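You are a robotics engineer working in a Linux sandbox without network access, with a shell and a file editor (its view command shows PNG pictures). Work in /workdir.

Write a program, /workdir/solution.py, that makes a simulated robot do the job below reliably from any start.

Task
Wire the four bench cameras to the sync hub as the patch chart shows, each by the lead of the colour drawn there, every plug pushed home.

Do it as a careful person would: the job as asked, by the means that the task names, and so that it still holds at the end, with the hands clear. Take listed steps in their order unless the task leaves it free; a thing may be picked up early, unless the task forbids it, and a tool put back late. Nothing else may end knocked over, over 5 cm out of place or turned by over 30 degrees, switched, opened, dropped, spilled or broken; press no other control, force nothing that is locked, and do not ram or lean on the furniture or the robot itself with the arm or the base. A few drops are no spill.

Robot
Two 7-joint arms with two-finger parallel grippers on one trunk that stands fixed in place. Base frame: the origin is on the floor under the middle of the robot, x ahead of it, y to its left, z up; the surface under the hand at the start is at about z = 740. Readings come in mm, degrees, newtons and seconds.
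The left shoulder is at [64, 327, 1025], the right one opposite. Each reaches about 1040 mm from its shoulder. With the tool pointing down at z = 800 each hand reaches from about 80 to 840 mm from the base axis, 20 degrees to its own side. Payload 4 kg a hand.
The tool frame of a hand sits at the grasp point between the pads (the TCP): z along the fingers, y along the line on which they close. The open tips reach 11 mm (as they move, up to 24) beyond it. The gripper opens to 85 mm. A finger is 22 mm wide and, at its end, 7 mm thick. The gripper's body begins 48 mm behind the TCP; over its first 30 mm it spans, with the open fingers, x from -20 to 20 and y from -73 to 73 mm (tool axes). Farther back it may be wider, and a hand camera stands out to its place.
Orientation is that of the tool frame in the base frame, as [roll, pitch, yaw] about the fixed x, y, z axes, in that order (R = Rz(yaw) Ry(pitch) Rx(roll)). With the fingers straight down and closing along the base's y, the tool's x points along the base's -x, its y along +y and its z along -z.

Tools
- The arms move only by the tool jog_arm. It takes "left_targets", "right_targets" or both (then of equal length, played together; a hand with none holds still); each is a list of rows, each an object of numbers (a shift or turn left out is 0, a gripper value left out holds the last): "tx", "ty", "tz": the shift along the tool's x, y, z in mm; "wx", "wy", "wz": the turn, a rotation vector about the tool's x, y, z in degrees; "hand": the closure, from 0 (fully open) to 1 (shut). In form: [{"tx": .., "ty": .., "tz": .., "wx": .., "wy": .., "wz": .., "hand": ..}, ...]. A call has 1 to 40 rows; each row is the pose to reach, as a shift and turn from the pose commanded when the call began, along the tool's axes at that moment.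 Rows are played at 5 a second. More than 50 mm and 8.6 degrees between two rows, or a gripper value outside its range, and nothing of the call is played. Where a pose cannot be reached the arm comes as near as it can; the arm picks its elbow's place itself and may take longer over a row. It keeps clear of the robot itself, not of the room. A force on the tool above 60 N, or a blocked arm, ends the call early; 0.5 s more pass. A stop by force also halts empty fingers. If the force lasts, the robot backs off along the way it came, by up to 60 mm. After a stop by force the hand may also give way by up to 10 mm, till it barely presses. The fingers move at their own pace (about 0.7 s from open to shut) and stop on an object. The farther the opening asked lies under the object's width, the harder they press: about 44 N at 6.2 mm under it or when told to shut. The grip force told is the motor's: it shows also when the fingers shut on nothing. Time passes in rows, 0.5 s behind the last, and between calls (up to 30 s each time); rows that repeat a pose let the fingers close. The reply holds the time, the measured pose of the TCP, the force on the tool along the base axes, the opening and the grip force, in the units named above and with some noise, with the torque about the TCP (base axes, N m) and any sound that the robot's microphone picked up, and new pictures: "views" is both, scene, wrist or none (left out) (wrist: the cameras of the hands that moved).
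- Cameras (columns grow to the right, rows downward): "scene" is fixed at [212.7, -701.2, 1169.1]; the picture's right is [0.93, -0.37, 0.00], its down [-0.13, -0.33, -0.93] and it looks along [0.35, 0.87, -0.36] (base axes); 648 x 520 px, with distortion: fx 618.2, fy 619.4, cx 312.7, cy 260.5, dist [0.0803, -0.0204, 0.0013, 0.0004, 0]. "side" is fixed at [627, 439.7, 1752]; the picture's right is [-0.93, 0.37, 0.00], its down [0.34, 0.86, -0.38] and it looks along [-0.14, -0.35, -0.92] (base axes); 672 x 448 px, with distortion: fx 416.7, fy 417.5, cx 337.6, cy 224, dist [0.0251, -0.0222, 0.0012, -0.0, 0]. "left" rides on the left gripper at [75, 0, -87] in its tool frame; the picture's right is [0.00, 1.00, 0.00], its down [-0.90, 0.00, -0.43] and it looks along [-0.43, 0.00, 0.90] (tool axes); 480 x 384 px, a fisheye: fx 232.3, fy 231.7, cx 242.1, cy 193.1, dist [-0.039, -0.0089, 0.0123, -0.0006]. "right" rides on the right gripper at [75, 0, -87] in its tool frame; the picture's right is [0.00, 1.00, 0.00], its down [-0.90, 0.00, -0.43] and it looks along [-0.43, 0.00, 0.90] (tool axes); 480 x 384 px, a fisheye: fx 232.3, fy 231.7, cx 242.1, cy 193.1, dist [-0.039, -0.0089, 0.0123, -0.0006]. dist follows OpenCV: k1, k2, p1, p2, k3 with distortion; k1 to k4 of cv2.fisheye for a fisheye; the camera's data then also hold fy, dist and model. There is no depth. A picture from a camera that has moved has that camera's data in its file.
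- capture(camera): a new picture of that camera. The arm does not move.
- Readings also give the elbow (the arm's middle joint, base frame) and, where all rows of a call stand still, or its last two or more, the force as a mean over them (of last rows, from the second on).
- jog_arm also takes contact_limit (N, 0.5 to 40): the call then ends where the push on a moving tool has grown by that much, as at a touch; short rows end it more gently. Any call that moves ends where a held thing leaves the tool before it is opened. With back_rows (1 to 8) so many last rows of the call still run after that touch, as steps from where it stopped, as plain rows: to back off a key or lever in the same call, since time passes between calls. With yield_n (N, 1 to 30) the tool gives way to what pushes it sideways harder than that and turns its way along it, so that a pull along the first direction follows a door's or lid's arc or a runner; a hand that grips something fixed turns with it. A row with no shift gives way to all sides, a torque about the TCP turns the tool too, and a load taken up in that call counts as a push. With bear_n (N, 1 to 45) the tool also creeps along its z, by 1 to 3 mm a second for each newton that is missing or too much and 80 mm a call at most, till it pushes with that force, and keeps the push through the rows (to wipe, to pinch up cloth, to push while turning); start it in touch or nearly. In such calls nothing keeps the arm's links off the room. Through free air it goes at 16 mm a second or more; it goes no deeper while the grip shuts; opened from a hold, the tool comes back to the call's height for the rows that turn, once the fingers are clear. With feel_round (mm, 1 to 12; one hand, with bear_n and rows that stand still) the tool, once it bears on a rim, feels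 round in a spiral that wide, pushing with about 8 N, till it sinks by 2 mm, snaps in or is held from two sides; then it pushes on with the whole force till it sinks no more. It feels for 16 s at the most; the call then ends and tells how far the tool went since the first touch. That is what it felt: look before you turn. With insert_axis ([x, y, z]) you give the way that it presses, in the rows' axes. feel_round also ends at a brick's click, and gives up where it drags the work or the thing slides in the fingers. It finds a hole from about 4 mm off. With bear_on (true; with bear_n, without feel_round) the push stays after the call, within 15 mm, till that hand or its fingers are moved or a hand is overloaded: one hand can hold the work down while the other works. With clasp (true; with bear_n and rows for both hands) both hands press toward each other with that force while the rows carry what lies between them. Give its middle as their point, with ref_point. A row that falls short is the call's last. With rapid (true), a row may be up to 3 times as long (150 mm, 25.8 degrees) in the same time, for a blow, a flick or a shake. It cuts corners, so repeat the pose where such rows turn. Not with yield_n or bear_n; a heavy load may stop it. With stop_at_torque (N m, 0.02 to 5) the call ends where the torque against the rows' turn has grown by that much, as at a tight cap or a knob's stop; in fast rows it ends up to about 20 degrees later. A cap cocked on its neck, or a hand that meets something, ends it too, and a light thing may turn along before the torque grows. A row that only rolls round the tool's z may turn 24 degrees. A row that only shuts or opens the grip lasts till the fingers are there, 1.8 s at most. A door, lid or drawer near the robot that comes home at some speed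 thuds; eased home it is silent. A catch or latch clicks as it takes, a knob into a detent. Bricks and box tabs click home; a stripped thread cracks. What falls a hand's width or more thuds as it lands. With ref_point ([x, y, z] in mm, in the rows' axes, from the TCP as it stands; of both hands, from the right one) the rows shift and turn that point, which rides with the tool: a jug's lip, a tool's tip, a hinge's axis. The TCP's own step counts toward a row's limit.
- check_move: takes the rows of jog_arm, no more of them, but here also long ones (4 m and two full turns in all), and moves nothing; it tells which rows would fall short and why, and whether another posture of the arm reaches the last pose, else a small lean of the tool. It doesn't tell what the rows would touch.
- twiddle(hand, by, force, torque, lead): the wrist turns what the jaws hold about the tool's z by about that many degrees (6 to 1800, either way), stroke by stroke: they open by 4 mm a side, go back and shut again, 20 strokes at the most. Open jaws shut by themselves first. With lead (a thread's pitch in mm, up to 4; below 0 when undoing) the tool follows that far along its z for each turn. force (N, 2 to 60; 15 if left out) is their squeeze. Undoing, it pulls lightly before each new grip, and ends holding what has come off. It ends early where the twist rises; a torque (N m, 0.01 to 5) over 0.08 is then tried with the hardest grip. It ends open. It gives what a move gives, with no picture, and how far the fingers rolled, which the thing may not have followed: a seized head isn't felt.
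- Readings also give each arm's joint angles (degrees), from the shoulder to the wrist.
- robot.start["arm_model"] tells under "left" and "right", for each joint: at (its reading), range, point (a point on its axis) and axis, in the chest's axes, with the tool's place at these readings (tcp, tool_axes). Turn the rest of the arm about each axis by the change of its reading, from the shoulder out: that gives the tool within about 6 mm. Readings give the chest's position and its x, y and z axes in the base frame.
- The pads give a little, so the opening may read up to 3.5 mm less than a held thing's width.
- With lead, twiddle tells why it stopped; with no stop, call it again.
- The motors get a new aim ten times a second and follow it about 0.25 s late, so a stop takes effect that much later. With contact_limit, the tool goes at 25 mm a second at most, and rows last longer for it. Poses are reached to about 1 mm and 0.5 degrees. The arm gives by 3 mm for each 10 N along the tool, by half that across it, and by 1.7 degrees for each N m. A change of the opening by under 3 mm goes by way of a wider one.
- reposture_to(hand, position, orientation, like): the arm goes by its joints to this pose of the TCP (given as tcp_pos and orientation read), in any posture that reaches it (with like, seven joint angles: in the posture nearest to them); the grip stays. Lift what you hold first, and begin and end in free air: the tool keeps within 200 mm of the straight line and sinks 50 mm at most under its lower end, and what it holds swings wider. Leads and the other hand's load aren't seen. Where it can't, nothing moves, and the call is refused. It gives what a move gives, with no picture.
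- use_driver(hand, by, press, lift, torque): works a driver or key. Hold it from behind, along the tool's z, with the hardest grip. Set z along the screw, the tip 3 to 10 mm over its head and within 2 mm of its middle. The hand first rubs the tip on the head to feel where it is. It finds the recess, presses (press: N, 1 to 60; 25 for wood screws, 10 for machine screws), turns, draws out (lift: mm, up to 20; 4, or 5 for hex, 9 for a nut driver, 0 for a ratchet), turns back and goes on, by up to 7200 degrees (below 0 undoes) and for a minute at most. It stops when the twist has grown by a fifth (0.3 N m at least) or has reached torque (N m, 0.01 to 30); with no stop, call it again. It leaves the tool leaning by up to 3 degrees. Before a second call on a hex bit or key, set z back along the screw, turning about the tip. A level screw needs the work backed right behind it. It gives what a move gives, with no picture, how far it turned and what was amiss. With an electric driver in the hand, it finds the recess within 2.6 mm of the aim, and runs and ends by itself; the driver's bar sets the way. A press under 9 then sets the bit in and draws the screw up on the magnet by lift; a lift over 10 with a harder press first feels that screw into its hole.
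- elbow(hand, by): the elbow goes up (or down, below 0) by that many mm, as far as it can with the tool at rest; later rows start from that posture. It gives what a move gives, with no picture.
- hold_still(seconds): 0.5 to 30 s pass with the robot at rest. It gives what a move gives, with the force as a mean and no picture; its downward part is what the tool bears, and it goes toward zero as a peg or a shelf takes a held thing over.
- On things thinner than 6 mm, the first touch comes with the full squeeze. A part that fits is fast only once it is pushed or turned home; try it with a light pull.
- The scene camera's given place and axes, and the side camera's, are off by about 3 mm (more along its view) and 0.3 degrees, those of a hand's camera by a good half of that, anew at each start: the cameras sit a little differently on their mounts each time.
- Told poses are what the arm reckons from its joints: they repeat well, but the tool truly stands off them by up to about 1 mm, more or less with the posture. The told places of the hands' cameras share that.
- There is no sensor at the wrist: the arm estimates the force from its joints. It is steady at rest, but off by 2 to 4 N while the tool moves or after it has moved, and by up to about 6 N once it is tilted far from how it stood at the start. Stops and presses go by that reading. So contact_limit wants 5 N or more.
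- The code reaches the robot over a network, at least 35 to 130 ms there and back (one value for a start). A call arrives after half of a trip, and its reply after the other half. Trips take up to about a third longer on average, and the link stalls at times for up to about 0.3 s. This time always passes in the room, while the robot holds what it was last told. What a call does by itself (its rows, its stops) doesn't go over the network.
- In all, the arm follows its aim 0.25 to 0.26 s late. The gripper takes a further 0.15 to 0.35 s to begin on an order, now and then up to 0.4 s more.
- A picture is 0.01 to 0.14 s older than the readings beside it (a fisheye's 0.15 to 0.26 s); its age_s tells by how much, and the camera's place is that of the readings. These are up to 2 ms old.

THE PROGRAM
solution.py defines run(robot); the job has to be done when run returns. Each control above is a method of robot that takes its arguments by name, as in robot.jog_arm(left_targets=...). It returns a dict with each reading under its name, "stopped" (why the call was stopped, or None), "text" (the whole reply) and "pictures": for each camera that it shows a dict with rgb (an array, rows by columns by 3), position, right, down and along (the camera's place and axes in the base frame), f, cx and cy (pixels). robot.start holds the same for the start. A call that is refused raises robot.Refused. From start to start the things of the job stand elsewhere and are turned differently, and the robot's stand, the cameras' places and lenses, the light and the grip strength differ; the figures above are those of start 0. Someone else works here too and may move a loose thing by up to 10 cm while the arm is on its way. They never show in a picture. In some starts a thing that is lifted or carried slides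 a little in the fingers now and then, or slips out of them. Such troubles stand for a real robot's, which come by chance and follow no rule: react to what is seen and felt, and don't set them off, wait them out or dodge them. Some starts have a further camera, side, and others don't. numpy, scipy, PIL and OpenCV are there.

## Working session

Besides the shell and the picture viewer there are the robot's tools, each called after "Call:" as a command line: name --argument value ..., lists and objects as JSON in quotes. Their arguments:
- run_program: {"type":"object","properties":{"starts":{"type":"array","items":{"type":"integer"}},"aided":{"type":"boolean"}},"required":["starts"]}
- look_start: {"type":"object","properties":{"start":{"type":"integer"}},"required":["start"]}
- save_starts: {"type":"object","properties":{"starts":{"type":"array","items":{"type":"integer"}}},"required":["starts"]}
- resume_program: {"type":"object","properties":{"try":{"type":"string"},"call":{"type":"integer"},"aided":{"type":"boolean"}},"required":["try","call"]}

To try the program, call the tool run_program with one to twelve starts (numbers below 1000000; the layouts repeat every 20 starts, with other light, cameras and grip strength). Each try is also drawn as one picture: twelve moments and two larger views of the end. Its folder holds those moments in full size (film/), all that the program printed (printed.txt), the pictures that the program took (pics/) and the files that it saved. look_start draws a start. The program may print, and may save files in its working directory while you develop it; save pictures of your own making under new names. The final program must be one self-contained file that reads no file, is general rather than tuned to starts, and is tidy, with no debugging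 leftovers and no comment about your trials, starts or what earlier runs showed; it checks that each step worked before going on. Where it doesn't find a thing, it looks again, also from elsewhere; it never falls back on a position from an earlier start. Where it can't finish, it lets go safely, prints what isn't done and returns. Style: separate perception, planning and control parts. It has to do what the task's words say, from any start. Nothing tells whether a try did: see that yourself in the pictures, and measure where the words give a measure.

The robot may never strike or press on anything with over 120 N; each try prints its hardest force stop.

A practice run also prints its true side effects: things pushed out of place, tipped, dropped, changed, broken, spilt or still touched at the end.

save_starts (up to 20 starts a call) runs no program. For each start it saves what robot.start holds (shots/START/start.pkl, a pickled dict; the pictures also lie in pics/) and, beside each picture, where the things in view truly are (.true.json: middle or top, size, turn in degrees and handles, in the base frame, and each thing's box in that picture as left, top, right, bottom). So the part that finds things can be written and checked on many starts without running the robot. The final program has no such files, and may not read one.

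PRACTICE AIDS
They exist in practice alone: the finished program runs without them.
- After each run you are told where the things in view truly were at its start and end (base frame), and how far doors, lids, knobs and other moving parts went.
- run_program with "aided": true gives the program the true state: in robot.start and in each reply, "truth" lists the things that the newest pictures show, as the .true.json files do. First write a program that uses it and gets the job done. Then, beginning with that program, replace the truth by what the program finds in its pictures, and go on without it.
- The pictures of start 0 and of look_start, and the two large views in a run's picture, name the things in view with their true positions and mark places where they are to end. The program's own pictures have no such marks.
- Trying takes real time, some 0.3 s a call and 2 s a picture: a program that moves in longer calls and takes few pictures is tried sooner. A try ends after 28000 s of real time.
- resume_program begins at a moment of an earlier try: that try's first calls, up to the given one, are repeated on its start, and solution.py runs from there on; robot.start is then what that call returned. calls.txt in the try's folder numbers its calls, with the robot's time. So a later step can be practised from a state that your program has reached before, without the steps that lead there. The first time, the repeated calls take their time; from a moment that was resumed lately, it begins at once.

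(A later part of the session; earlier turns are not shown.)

View /workdir/view/a.png

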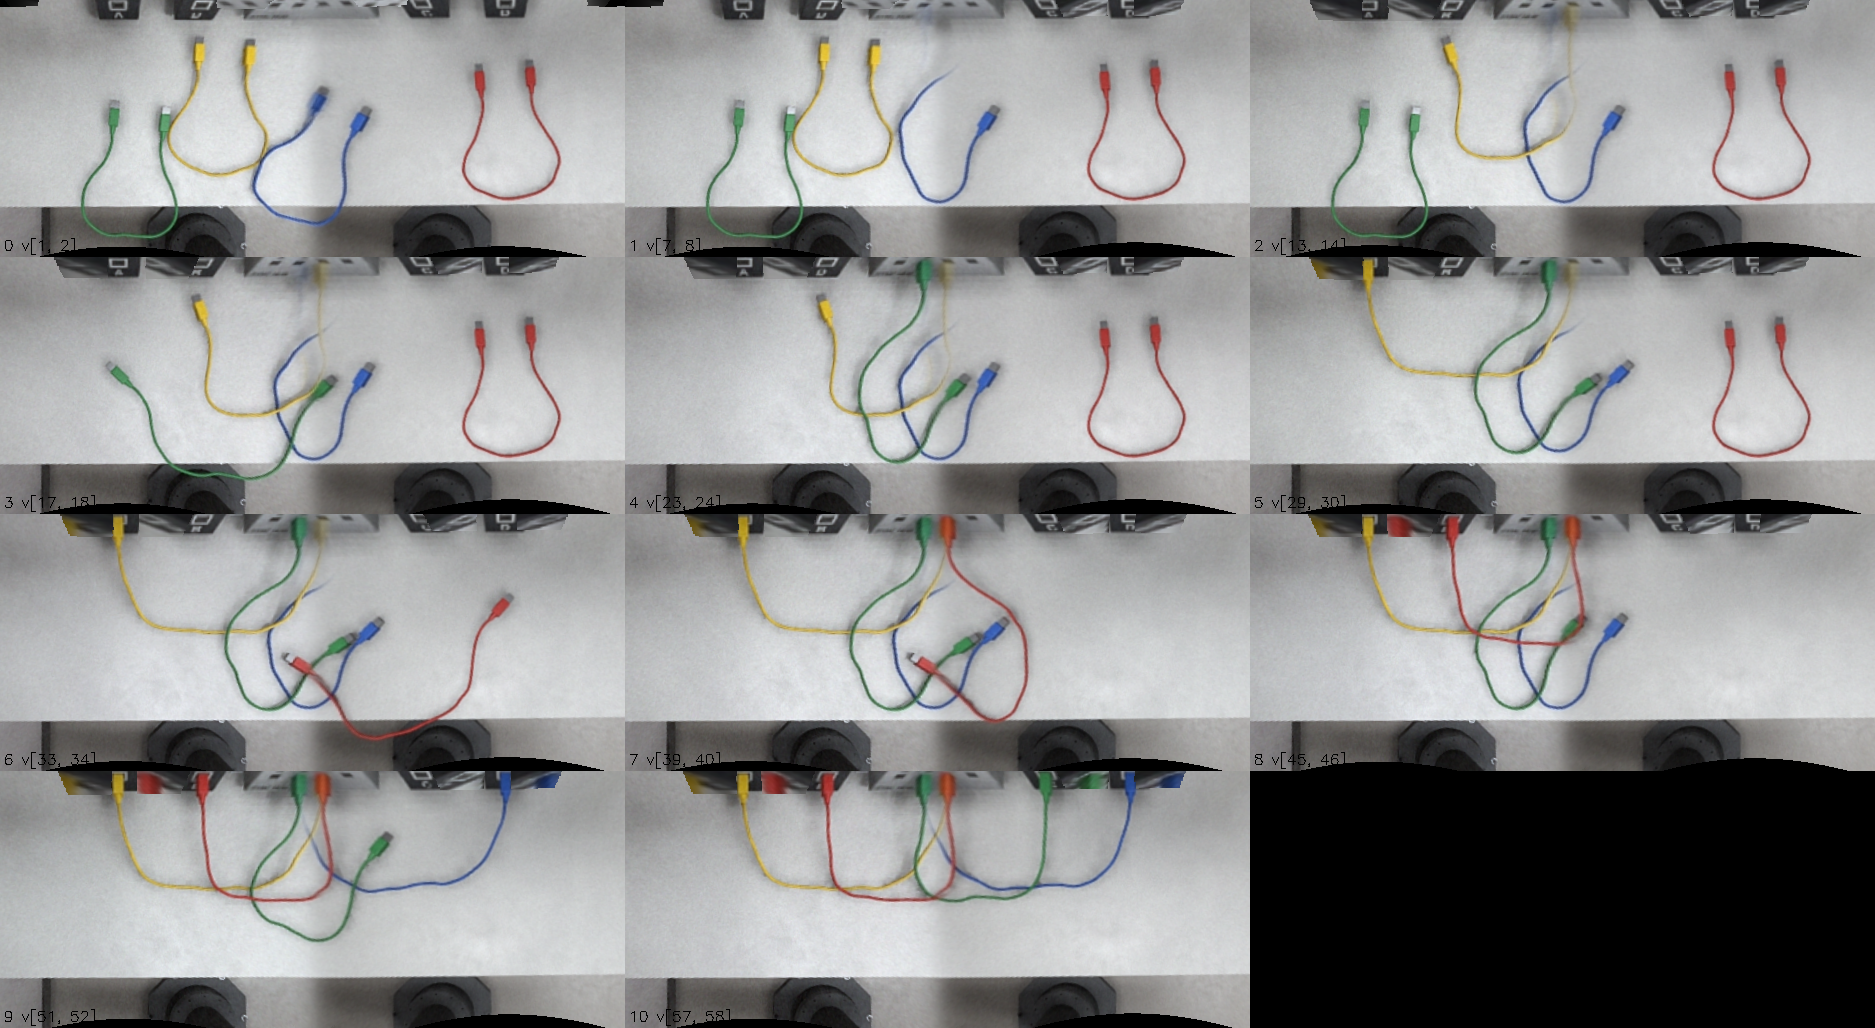

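View /workdir/runs/009_start10/film.png

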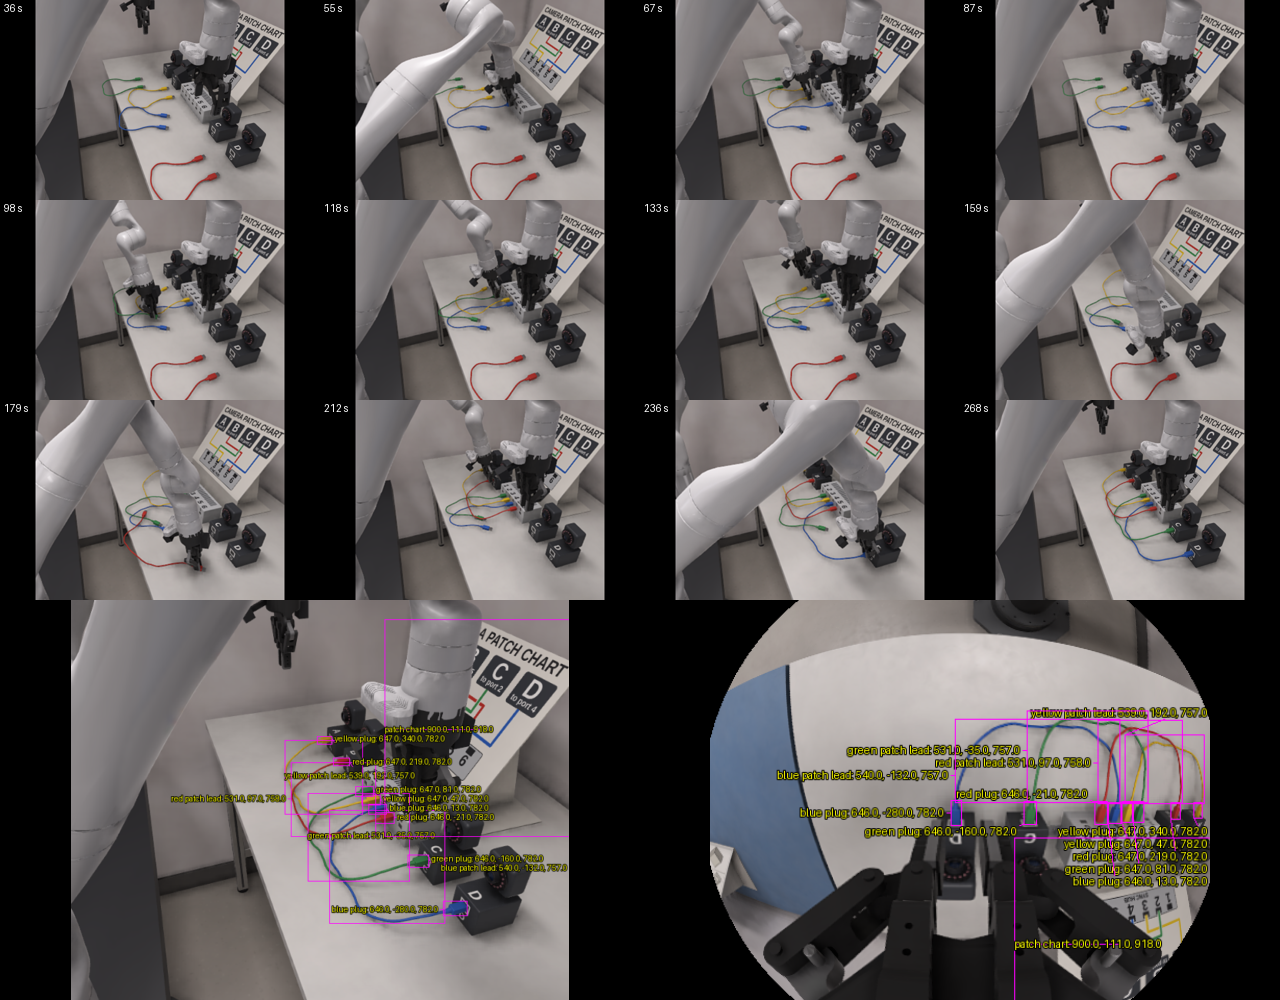

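```bash
cd /workdir && ls -la . parts dev && wc -l parts/*.py dev/*.py && cat parts/10_geometry.py parts/20_view.py
```

```text
.:
total 84
drwxr-xr-x 10 agent agent  4096 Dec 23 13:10 .
drwxr-xr-x 22 root  root   4096 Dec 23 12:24 ..
drwxr-xr-x  2 agent agent  4096 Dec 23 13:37 __pycache__
drwxr-xr-x  2 agent agent  4096 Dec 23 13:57 dev
drwxr-xr-x  2 agent agent  4096 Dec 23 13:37 parts
drwxr-xr-x  2 agent agent  4096 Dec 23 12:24 pics
drwxr-xr-x 31 agent agent  4096 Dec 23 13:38 runs
drwxr-xr-x 22 agent agent  4096 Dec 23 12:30 shots
-rw-r--r--  1 agent agent 44888 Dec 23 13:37 solution.py
drwxr-xr-x  3 agent agent  4096 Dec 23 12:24 start0
drwxr-xr-x  2 agent agent  4096 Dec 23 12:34 view

dev:
total 128
drwxr-xr-x  2 agent agent 4096 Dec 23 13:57 .
drwxr-xr-x 10 agent agent 4096 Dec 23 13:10 ..
-rw-r--r--  1 agent agent 3488 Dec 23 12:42 ba0.py
-rwxr-xr-x  1 agent agent  150 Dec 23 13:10 build.sh
-rw-r--r--  1 agent agent 1932 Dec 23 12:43 ctl0.py
-rw-r--r--  1 agent agent 1108 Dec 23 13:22 dbg_save.py
-rw-r--r--  1 agent agent  491 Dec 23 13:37 emb.py
-rw-r--r--  1 agent agent 2653 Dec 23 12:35 geo.py
-rw-r--r--  1 agent agent 2059 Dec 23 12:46 kin0.py
-rw-r--r--  1 agent agent 3063 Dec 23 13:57 lib.py
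-rw-r--r--  1 agent agent  640 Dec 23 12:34 m.py
-rw-r--r--  1 agent agent  653 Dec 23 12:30 mont.py
-rw-r--r--  1 agent agent 9926 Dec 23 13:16 rough7.pkl
-rw-r--r--  1 agent agent  240 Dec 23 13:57 sc.py
-rw-r--r--  1 agent agent 1189 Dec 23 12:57 t1.py
-rw-r--r--  1 agent agent  604 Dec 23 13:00 t2.py
-rw-r--r--  1 agent agent  795 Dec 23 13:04 t3.py
-rw-r--r--  1 agent agent  761 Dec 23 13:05 t4.py
-rw-r--r--  1 agent agent  674 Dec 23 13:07 t5.py
-rw-r--r--  1 agent agent 1296 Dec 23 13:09 t6.py
-rw-r--r--  1 agent agent 1451 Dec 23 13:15 t7.py
-rw-r--r--  1 agent agent 1078 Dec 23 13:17 t8.py
-rw-r--r--  1 agent agent 1892 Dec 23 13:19 t9.py
-rw-r--r--  1 agent agent 2004 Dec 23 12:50 tex.py
-rw-r--r--  1 agent agent  751 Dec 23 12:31 truth.py
-rw-r--r--  1 agent agent 2024 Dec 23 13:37 x_cal.py
-rw-r--r--  1 agent agent 1263 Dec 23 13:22 x_common.py
-rw-r--r--  1 agent agent 3626 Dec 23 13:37 x_job0.py
-rw-r--r--  1 agent agent 1552 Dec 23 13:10 x_survey.py
-rw-r--r--  1 agent agent  825 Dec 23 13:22 x_tol.py

parts:
total 52
drwxr-xr-x  2 agent agent 4096 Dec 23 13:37 .
drwxr-xr-x 10 agent agent 4096 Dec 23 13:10 ..
-rw-r--r--  1 agent agent 3409 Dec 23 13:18 10_geometry.py
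-rw-r--r--  1 agent agent 7455 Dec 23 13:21 20_view.py
-rw-r--r--  1 agent agent 7974 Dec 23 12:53 30_fixtures.py
-rw-r--r--  1 agent agent 5778 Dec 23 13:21 40_calib.py
-rw-r--r--  1 agent agent 6421 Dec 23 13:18 50_leads.py
-rw-r--r--  1 agent agent 2929 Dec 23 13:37 60_plan.py
-rw-r--r--  1 agent agent 2901 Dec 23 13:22 70_arm.py
  109 parts/10_geometry.py
  154 parts/20_view.py
  175 parts/30_fixtures.py
  112 parts/40_calib.py
  135 parts/50_leads.py
   64 parts/60_plan.py
   81 parts/70_arm.py
   61 dev/ba0.py
   32 dev/ctl0.py
   23 dev/dbg_save.py
    8 dev/emb.py
   57 dev/geo.py
   42 dev/kin0.py
   56 dev/lib.py
   13 dev/m.py
    8 dev/mont.py
    6 dev/sc.py
   17 dev/t1.py
   13 dev/t2.py
   15 dev/t3.py
   19 dev/t4.py
   14 dev/t5.py
   21 dev/t6.py
   24 dev/t7.py
   19 dev/t8.py
   31 dev/t9.py
   28 dev/tex.py
   14 dev/truth.py
    5 dev/x_cal.py
   23 dev/x_common.py
   63 dev/x_job0.py
   31 dev/x_survey.py
   13 dev/x_tol.py
 1486 total
"""Wire the bench cameras to the sync hub as the patch chart shows.

Lengths are in mm, angles in degrees, forces in N; places are in the base frame.
"""
import itertools
from dataclasses import dataclass, field
from functools import cached_property

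import cv2
import numpy as np
from scipy import ndimage
from scipy.optimize import least_squares, linear_sum_assignment
from scipy.spatial import cKDTree
from scipy.spatial.transform import Rotation

# ======================================================================================
# Geometry and the sizes of the parts
# ======================================================================================

UP = np.array([0.0, 0.0, 1.0])
SIDES = {"left": 1, "right": -1}
TABLE_Z = 740.0

SOCKET_HEIGHT = 41.7
SOCKET_Z = TABLE_Z + SOCKET_HEIGHT
PORT_COUNT, PORT_PITCH, PORT_SIZE = 6, 34.0, (12.8, 8.8)
FRAME_OUTER, FRAME_INNER = (25.8, 22.6), (18.4, 15.0)  # white frame round a camera's socket
LETTERS = "ABCD"
HUES = {"red": 2.0, "yellow": 48.0, "green": 134.0, "blue": 221.0}

# A plug's frame: origin in the middle of the body's front, x toward the nose, z up.
BODY_LENGTH, BODY_WIDTH, BODY_HEIGHT = 25.0, 15.0, 13.0
NOSE_LENGTH, BOOT_LENGTH, CABLE_RADIUS = 14.0, 14.0, 2.3

CAMERA_IN_TOOL = np.array([75.0, 0.0, -87.0])
FINGER_REACH, FINGER_WIDTH, FINGER_THICKNESS, FULL_OPENING = 24.3, 22.0, 7.0, 85.0


def unit(v):
    v = np.asarray(v, float)
    return v / (np.linalg.norm(v, axis=-1, keepdims=True) + 1e-12)


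def wrap(angle):
    return (angle + 180.0) % 360.0 - 180.0


def turn(axes, angles):
    return Rotation.from_euler(axes, angles, degrees=True).as_matrix()


@dataclass
class Pose:
    """A place and the axes (columns) of a frame."""

    p: np.ndarray
    R: np.ndarray

    @staticmethod
    def level(p, yaw=0.0):
        return Pose(np.array(p, float), turn("z", yaw))

    @property
    def yaw(self):
        return float(np.degrees(np.arctan2(-self.R[0, 1], self.R[1, 1])))

    def __matmul__(self, other):
        return Pose(self.world(other.p), self.R @ other.R)

    def inverse(self):
        return Pose(-self.p @ self.R, self.R.T)

    def world(self, points):
        return np.asarray(points, float) @ self.R.T + self.p

    def local(self, points):
        return (np.asarray(points, float) - self.p) @ self.R

    def shifted(self, x=0.0, y=0.0, z=0.0):
        return Pose(self.world([x, y, z]), self.R)

    def moved(self, by):
        return Pose(self.p + by, self.R)

    def gap(self, other):
        """Distance and angle to another pose."""
        angle = Rotation.from_matrix(self.R.T @ other.R).magnitude()
        return float(np.linalg.norm(self.p - other.p)), float(np.degrees(angle))

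    def toward(self, other, share):
        spin = Rotation.from_matrix(self.R.T @ other.R).as_rotvec()
        return Pose(self.p + share * (other.p - self.p),
                    self.R @ Rotation.from_rotvec(share * spin).as_matrix())


def tool_axes(yaw, tilt):
    """Fingers down, leaning forward by tilt; the hand's camera looks toward yaw."""
    return turn("z", yaw) @ turn("y", 180.0 - tilt)


def tool_for_camera(place, yaw, tilt):
    """The tool pose that puts the hand's camera at a place."""
    axes = tool_axes(yaw, tilt)
    return Pose(np.asarray(place, float) - axes @ CAMERA_IN_TOOL, axes)


def box_corners(xs, ys, zs):
    return np.array(list(itertools.product(xs, ys, zs)), float)


# ======================================================================================
# Perception: pictures
# ======================================================================================


class View:
    """One picture with its camera model; a hand's picture knows what the gripper hides."""

    def __init__(self, picture, tool=None, opening=FULL_OPENING):
        self.rgb = np.asarray(picture["rgb"], np.uint8)
        self.gray = self.rgb.astype(np.float32).mean(axis=2)
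        u, _, vt = np.linalg.svd(np.array([picture[k] for k in ("right", "down", "along")], float))
        self.told = Pose(np.array(picture["position"], float), (u @ vt).T)
        self.pose = self.told
        self.focal = np.array([picture["f"], picture.get("fy", picture["f"])], float)
        self.centre = np.array([picture["cx"], picture["cy"]], float) - 0.5
        self.dist = np.array(picture.get("dist", np.zeros(5)), float)
        self.fisheye = picture.get("model") == "fisheye"
        self.tool = tool
        rows, cols = np.indices(self.gray.shape)
        radius = np.hypot(cols - self.centre[0], rows - self.centre[1]) / self.focal[0]
        self.inside = ((radius < 1.02) | (not self.fisheye)).astype(np.float32)
        self.clear = self._clear_part(opening)

    def correct(self, mount):
        """Apply the camera's mounting error: a shift and a turn in its own axes."""
        spin = Rotation.from_rotvec(mount[3:], degrees=True).as_matrix()
        self.pose = self.told @ Pose(np.asarray(mount[:3], float), spin)
        return self

    def project(self, points):
        q = self.pose.local(points)
        x, y, z = q[..., 0], q[..., 1], q[..., 2]
        if self.fisheye:
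            radius = np.hypot(x, y) + 1e-9
            angle = np.minimum(np.arctan2(radius, z), 1.5)
            scale = angle * np.polyval([*self.dist[3::-1], 1.0], angle * angle) / radius
            a, b = x * scale, y * scale
        else:
            k1, k2, p1, p2, k3 = self.dist
            x, y = (np.clip(v / np.maximum(z, 1e-3), -1.5, 1.5) for v in (x, y))
            r2 = x * x + y * y
            gain = 1 + r2 * (k1 + r2 * (k2 + r2 * k3))
            a = x * gain + 2 * p1 * x * y + p2 * (r2 + 2 * x * x)
            b = y * gain + 2 * p2 * x * y + p1 * (r2 + 2 * y * y)
        return np.stack([a, b], axis=-1) * self.focal + self.centre

    @cached_property
    def _tint(self):
        """Hue, chroma and brightness, with the grey of the room taken as white."""
        rgb = cv2.GaussianBlur(self.rgb.astype(np.float32), None, 0.6)
        lit = rgb[(self.clear > 0) & (rgb.max(axis=2) < 252)]
        grey = np.median(lit[lit.mean(axis=1) >= np.percentile(lit.mean(axis=1), 40)], axis=0)
        hue, saturation, value = cv2.split(cv2.cvtColor(rgb / grey, cv2.COLOR_RGB2HSV))
        return hue, saturation * value, value

    def chroma(self, colour):
        """How much of a colour each pixel holds; unlike saturation it mixes evenly at edges."""
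        hue, chroma, _ = self._tint
        return chroma * np.clip((30 - np.abs(wrap(hue - HUES[colour]))) / 12, 0, 1)

    def mask(self, colour):
        """From 0 to 1: whether a pixel has a colour, in light or in shade."""
        middle = 0.19 if colour == "green" else 0.31
        return np.clip((self.chroma(colour) / (self._tint[2] + 0.1) - middle) / 0.2 + 0.5, 0, 1)

    @staticmethod
    def read(image, pixels):
        """Values of an image at pixel places of any shape; zero outside it."""
        pixels = np.asarray(pixels, np.float32)
        grid = pixels.reshape(-1, pixels.shape[-2], 2)
        values = cv2.remap(image, grid, None, cv2.INTER_LINEAR)
        return values.reshape(pixels.shape[:-1] + image.shape[2:])

    def sample(self, image, points):
        """Values of an image at points in the room, and whether the camera sees them."""
        pixels = self.project(points)
        return self.read(image, pixels), self.read(self.clear, pixels) > 0.99

    def _clear_part(self, opening):
        clear = self.inside.copy()
        if self.tool is not None:
            for corners in gripper_parts(opening):
                edges = np.linspace(corners[:, None], corners[None], 5).reshape(-1, 3)
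                hull = cv2.convexHull(self.project(self.tool.world(edges)).astype(np.int32))
                cv2.fillConvexPoly(clear, hull, 0.0)
        return clear


def gripper_parts(opening):
    """Convex pieces, in the tool frame, that enclose the gripper as its camera sees it."""
    half = opening / 2
    tip = FINGER_REACH + 3.0 - 13.0 * (opening / FULL_OPENING) ** 2
    parts = [box_corners((-40, 40), (-45, 45), (-110, -70)),
             box_corners((-22, 22), (-40, 40), (-80, -47))]
    for sign in (1, -1):
        pad = box_corners((-13, 13), (half - 2.5, half + 18), (tip - 45, tip))
        link = np.vstack([box_corners((-22, 22), (half - 2.5, half + 36), (tip - 50, tip - 36)),
                          box_corners((-22, 22), (4, 75), (-80, -52))])
        parts += [pad * [1, sign, 1], link * [1, sign, 1]]
    return parts



@dataclass
class Edges:
    """Points on the edges of a thing, each with the edge's way and a step to its bright side."""

    points: np.ndarray
    along: np.ndarray
    bright: np.ndarray

    @staticmethod
    def of(lines, spacing=2.0):
        """From lines given as (one end, other end, step to the bright side)."""
        rows = []
        for a, b, bright in np.array(lines, float):
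            count = max(2, round(np.linalg.norm(b - a) / spacing))
            rows += [(p, unit(b - a), unit(bright)) for p in np.linspace(a, b, count)]
        return Edges(*np.array(rows).transpose(1, 0, 2))


class Sighting:
    """Where a picture shows the edges of a thing, looked for near where a pose puts them."""

    def __init__(self, view, image, edges, pose, reach, clear=None):
        points = pose.world(edges.points)
        pixels = view.project(points)
        along = unit(view.project(points + 0.1 * edges.along @ pose.R.T) - pixels)
        bright = view.project(points + 0.1 * edges.bright @ pose.R.T) - pixels
        normals = along[:, ::-1] * [1, -1]
        normals *= np.sign((normals * bright).sum(axis=1, keepdims=True))

        steps = np.arange(-reach - 1.5, reach + 1.6, 0.25)
        across = pixels[:, None] + steps[:, None] * normals[:, None]
        profile = np.mean([view.read(image, across + k * along[:, None]) for k in (-1, 0, 1)], axis=0)
        slope = ndimage.gaussian_filter1d(profile, 2.5, axis=1, order=1, mode="nearest")[:, 5:-5]
        peak = slope.argmax(axis=1)
        inner = np.clip(peak, 1, slope.shape[1] - 2)
        before, top, after = (slope[np.arange(len(peak)), inner + k] for k in (-1, 0, 1))
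        offset = steps[5 + inner] + 0.125 * (before - after) / np.minimum(before - 2 * top + after, -1e-9)

        visible = np.ones(len(peak), bool) if clear is None else view.read(clear, pixels) > 0.99
        good = visible & (peak == inner) & (top > 0)
        if good.any():
            good &= top > 0.3 * np.percentile(top[good], 70)
        self.view, self.share = view, good.mean()
        self.points, self.normals = edges.points[good], normals[good]
        self.pixels = (pixels + offset[:, None] * normals)[good]

    def misses(self, pose):
        """By how many pixels the edges miss what was seen, with the thing at a pose."""
        return ((self.view.project(pose.world(self.points)) - self.pixels) * self.normals).sum(axis=1)
```

```bash
cd /workdir && cat parts/30_fixtures.py parts/40_calib.py
```

```text
# ======================================================================================
# Perception: the hub, the cameras and the chart
# ======================================================================================


class Sketch:
    """A drawing of a flat face: u runs to the right and v up the face, from its origin."""

    STEP = 0.5

    def __init__(self, u_range, v_range, shade):
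        self.u0, self.v1 = u_range[0], v_range[1]
        size = (int(np.ptp(v_range) / self.STEP), int(np.ptp(u_range) / self.STEP))
        self.image = np.full(size, shade, np.float32)

    def _patch(self, u, v, width, height):
        col = round((u - width / 2 - self.u0) / self.STEP)
        row = round((self.v1 - v - height / 2) / self.STEP)
        return self.image[max(row, 0):row + round(height / self.STEP),
                          max(col, 0):col + round(width / self.STEP)]

    def box(self, u, v, width, height, shade):
        self._patch(u, v, width, height)[:] = shade

    def glyph(self, char, u, v, height, shade):
        canvas = np.zeros((160, 160), np.uint8)
        cv2.putText(canvas, char, (30, 125), cv2.FONT_HERSHEY_SIMPLEX, 4, 255, 18)
        x, y, w, h = cv2.boundingRect(canvas)
        patch = self._patch(u, v, height * (0.9 if char.isalpha() else w / h * 0.92), height)
        ink = cv2.resize(canvas[y:y + h, x:x + w], patch.shape[::-1], interpolation=cv2.INTER_AREA)
        patch += ink / 255.0 * (shade - patch)


class Pattern:
    """The look of a fixture, whose frame has x into its front, y to the left and z up.

    Each face is (sketch, x and z of its origin, its lean back from upright).
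    """

    def __init__(self, faces, step):
        self.step = step
        rows, profile = [], []
        for sketch, (x, z), lean in faces:
            blurred = cv2.GaussianBlur(sketch.image, None, 0.5 * step / Sketch.STEP)
            stride = round(step / Sketch.STEP)
            rows.append(blurred[stride // 2::stride, stride // 2::stride])
            v = sketch.v1 - (np.arange(len(rows[-1])) + 0.5) * step
            a = np.radians(lean)
            profile.append(np.stack([x + v * np.sin(a), 0 * v, z + v * np.cos(a)], axis=1))
        self.image, self.profile = np.vstack(rows), np.vstack(profile)
        self.first_y = -faces[0][0].u0 - step / 2

    def points(self, pose, extra=0):
        """The pattern's points at a pose, with so many more columns to each side."""
        columns = np.arange(-extra, self.image.shape[1] + extra)
        ys = self.first_y - columns * self.step
        return pose.world(self.profile[:, None] + ys[None, :, None] * np.array([0, 1.0, 0]))

    def match(self, views, pose, extra=0):
        """Correlation with the pictures for each sideways shift of the pose, left to right."""
        points = self.points(pose, extra)
        ones = np.ones_like(self.image)
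        total, weight = 0.0, 0.0
        for view in views:
            shade, seen = view.sample(view.gray, points)
            seen = seen.astype(np.float32)
            shade = np.log(shade + 20) * seen
            n, sx, sxx, st, stt, sxt = (
                cv2.matchTemplate(a, b, cv2.TM_CCORR)[0].astype(float) for a, b in
                ((seen, ones), (shade, ones), (shade ** 2, ones), (seen, self.image),
                 (seen, self.image ** 2), (shade, self.image)))
            n = np.maximum(n, 1.0)
            spread = np.abs((sxx - sx * sx / n + 1e-3 * n) * (stt - st * st / n + 1e-4 * n))
            share = (n / self.image.size) ** 2
            total = total + share * (sxt - sx * st / n) / np.sqrt(spread + 1e-9)
            weight = weight + share
        return total / np.maximum(weight, 0.7)

    def search(self, views, around, depth, width, yaws, count=1):
        """The best matches, as (score, pose), within a depth and a width of a pose."""
        extra = int(width / self.step)
        found = []
        for yaw in yaws:
            for x in np.arange(-depth, depth + 0.1, self.step):
                line = Pose.level(around.world([x, 0, 0]), around.yaw + yaw)
                scores = self.match(views, line, extra)
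                peaks = np.flatnonzero(scores == ndimage.maximum_filter1d(scores, 15))
                for k in peaks[np.argsort(-scores[peaks])[:count]]:
                    found.append((scores[k], line.shifted(y=(extra - k) * self.step)))
        best = []
        for score, pose in sorted(found, key=lambda f: -f[0]):
            if len(best) < count and all(pose.gap(b)[0] > 50 for _, b in best):
                best.append((score, pose))
        return sorted((self.polish(views, pose) for _, pose in best), key=lambda f: -f[0])

    def polish(self, views, pose):
        """Climb to the nearest best match."""
        best = self.match(views, pose)[0]
        for size in (1.0, 0.5, 0.25):
            moves = np.vstack([np.eye(3), -np.eye(3)]) * size * [self.step, self.step, 2.0]
            for _ in range(12):
                trials = [Pose.level(pose.world([x, y, 0]), pose.yaw + a) for x, y, a in moves]
                scores = [self.match(views, trial)[0] for trial in trials]
                if max(scores) <= best:
                    break
                best, pose = max(scores), trials[int(np.argmax(scores))]
        return best, pose


def port_offset(port, pitch=PORT_PITCH):
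    """How far a port lies to the right of the middle of its row."""
    return (port - (PORT_COUNT + 1) / 2) * pitch


def hub_pattern():
    top, front = Sketch((-105, 105), (2, 86), 1.0), Sketch((-105, 105), (-18, 27), 0.8)
    top.box(-3, 59, 184, 32, 0.62)
    for port in range(1, PORT_COUNT + 1):
        u = port_offset(port)
        top.glyph(str(port), u, 16.5, 22, 0.15)
        front.glyph(str(port), u, 17.7, 13.5, 0.15)
        front.box(u, 0, *PORT_SIZE, 0.1)
    return Pattern([(top, (0, 28), 90), (front, (0, 0), 0)], 3.0)


def camera_pattern(letter=None):
    """A camera's base, with one letter or with a blend of all."""
    faces = []
    for v_range, origin, lean, v, height in (((0, 36), (0, 21), 90, 16.5, 21.5),
                                             ((-40, 20), (0, 0), 0, -25, 16)):
        sketches = [Sketch((-28, 28), v_range, 0.0) for _ in letter or LETTERS]
        for sketch, char in zip(sketches, letter or LETTERS):
            sketch.glyph(char, 0, v, height, 1.0)
        sketch.image = np.mean([s.image for s in sketches], axis=0)
        faces.append((sketch, origin, lean))
    front = faces[1][0]
    front.box(0, 0, *FRAME_OUTER, 1.0)
    front.box(0, 0, *FRAME_INNER, 0.1)
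    return Pattern(faces, 1.0 if letter else 2.0)


CHART_LEAN, CHART_Z, CHART_PORT_PITCH = 30.0, TABLE_Z + 157.0, 47.2
CHART_BOXES = (-151.5, -50.5, 50.5, 151.5)


def chart_pattern():
    """The chart's boxes, without its wiring; the origin is the middle of its row of ports."""
    sheet = Sketch((-204, 204), (-68, 196), 1.0)
    sheet.box(0, -22.5, 302, 69, 0.72)
    for port in range(1, PORT_COUNT + 1):
        u = port_offset(port, CHART_PORT_PITCH)
        sheet.box(u, -1, 21, 14, 0.25)
        sheet.glyph(str(port), u, -23, 25, 0.1)
    for u in CHART_BOXES:
        sheet.box(u, 150.5, 84, 65, 0.1)
        sheet.box(u, 159, 30, 34, 0.55)
        sheet.box(u, 130, 70, 10, 0.45)
    return Pattern([(sheet, (0, 0), CHART_LEAN)], 4.0)


def chart_letter_pattern(letter):
    box = Sketch((-30, 30), (139, 181), 0.0)
    box.glyph(letter, 0, 159, 36, 1.0)
    return Pattern([(box, (0, 0), CHART_LEAN)], 2.0)


def assign_letters(views, poses, pattern_of):
    """Give each pose one of the letters; returns the poses by letter and the worst match."""
    patterns = [pattern_of(letter) for letter in LETTERS]
    scores = np.array([[max(pattern.match(views, pose.shifted(x=x), 2).max() for x in (-1.5, 0, 1.5))
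                        for pattern in patterns] for pose in poses])
    rows, cols = linear_sum_assignment(-scores)
    return {LETTERS[c]: poses[r] for r, c in zip(rows, cols)}, scores[rows, cols].min()



def read_chart(views, chart):
    """The wiring that the chart draws, as {letter: (colour, port)}, or None if it isn't plain."""
    boxes, worst = assign_letters(views, [chart.shifted(y=-u) for u in CHART_BOXES], chart_letter_pattern)
    lean = np.radians(CHART_LEAN)

    def colour_at(pose, heights):
        points = pose.world([[[v * np.sin(lean), y, v * np.cos(lean)] for v in heights]
                             for y in np.arange(-10, 10.1)])
        amounts = dict.fromkeys(HUES, 0.0)
        for view, colour in itertools.product(views, HUES):
            mask, seen = view.sample(view.mask(colour), points)
            amounts[colour] = max(amounts[colour], (mask * seen).mean())
        best = max(amounts, key=amounts.get)
        return best if amounts[best] > 0.06 else None

    ports = {colour_at(chart.shifted(y=-port_offset(port, CHART_PORT_PITCH)), range(8, 22)): port
             for port in range(1, PORT_COUNT + 1)}
    colours = {letter: colour_at(box, range(103, 116)) for letter, box in boxes.items()}
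    if worst < 0.3 or set(colours.values()) != set(HUES) or not set(HUES) <= set(ports):
        return None
    return {letter: (colour, ports[colour]) for letter, colour in sorted(colours.items())}


# ======================================================================================
# Perception: how a hand's camera sits, and where the sockets are for that hand
# ======================================================================================


def rectangle_lines(y, size, sign):
    """The sides of a rectangle on a fixture's front; bright outside (sign 1) or inside (-1)."""
    w, h = size[0] / 2, size[1] / 2
    return [line for s in (1, -1) for line in (
        ([0, y + s * w, 2 - h], [0, y + s * w, h - 2], [0, s * sign, 0]),
        ([0, y + 2 - w, s * h], [0, y + w - 2, s * h], [0, 0, s * sign]))]


def fixture_edges(name):
    if name == "hub":
        return Edges.of([line for port in range(1, PORT_COUNT + 1)
                         for line in rectangle_lines(-port_offset(port), PORT_SIZE, 1)], 3.0)
    return Edges.of(rectangle_lines(0, FRAME_OUTER, -1) + rectangle_lines(0, FRAME_INNER, 1))


FG=dict(tip=11.0,far=-11.0,near=9.3,end=10.1,inner=42.6,outer=49.8)
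def finger_edges():
    """The outline of the open pads as the hand's camera sees them, in the tool frame."""
    tip, far, near, end, inner, outer = (FG[k] for k in "tip far near end inner outer".split())
    return Edges.of([line for s in (1, -1) for line in (
        ([far, s * inner, tip - 32], [far, s * inner, tip - 5], [0, -s, 0]),
        ([far + 5, s * inner, tip], [near - 3, s * inner, tip], [0, -s, 0]),
        ([near, s * (inner + 2), end], [near, s * (outer - 2), end], [0, 0, 1]),
        ([11, s * outer, tip - 7], [11, s * outer, tip - 4], [0, s, 0]))], 0.8)


class Calibration:
    """Fits a hand camera's mounting error and the fixtures' poses to that hand's pictures.

    The open fingers tie the camera to the tool; the sockets, seen from several places, tie it to
    the bench. The poses are in the frame that this arm reckons in, so its own errors drop out.
    """

    RANGE = 290.0

    def __init__(self):
        self.views = []
        self.mount = np.zeros(6)
        self.fixtures = {}

    def _shows(self, view, pose):
        offset = pose.local(view.pose.p)
        return np.linalg.norm(offset) < self.RANGE and abs(offset[1]) < 0.9 * abs(offset[0])

    def fit(self, rough):
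        """Refine from rough fixture poses; returns the typical miss in pixels."""
        for name, pose in rough.items():
            views = [view.correct(self.mount) for view in self.views if self._shows(view, pose)]
            if views and name not in self.fixtures:
                pattern = hub_pattern() if name == "hub" else camera_pattern(name)
                self.fixtures[name] = Pose.level(pattern.polish(views, pose)[1].p, pose.yaw)
        names = list(self.fixtures)
        edges = {name: fixture_edges(name) for name in names}
        backlit = np.max([view.gray for view in self.views], axis=0)
        start = np.concatenate([self.mount, [self.fixtures["hub"].p[2], 0, 0, 0]]
                               + [[*self.fixtures[n].p[:2], self.fixtures[n].yaw] for n in names])

        def unpack(values):
            for view in self.views:
                view.correct(values[:6])
            return {name: Pose.level([x, y, values[6]], yaw)
                    for name, (x, y, yaw) in zip(names, values[10:].reshape(-1, 3))}

        def misses(values, sightings, fingers):
            poses = unpack(values)
            bloom = dict(zip(("fingers", "hub", "camera"), values[7:10]))
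            parts = [s.misses(poses[name]) + bloom.get(name, bloom["camera"]) for name, s in sightings]
            parts += [(s.misses(s.view.tool) + bloom["fingers"]) / np.sqrt(len(fingers)) for s in fingers]
            priors = [values[:3] * 0.1, values[3:6] * 0.5, [(values[6] - SOCKET_Z) * 0.2],
                      values[7:10] * 0.1, (values[15::3] - values[12]) * 0.3]
            return np.concatenate(parts + priors)

        for reach in (7, 4, 2, 2):
            poses = unpack(start)
            fingers = [Sighting(view, backlit, finger_edges(), view.tool, reach + 2) for view in self.views]
            sightings = [(name, Sighting(view, view.gray, edges[name], poses[name], min(reach, 4), view.clear))
                         for name in names for view in self.views if self._shows(view, poses[name])]
            result = least_squares(misses, start, args=(sightings, fingers), loss="soft_l1", f_scale=0.3)
            start = result.x
        self.mount, self.fixtures = start[:6], unpack(start)
        self.dbg = (sightings, fingers, start)
        return float(np.median(np.abs(result.fun)))
```

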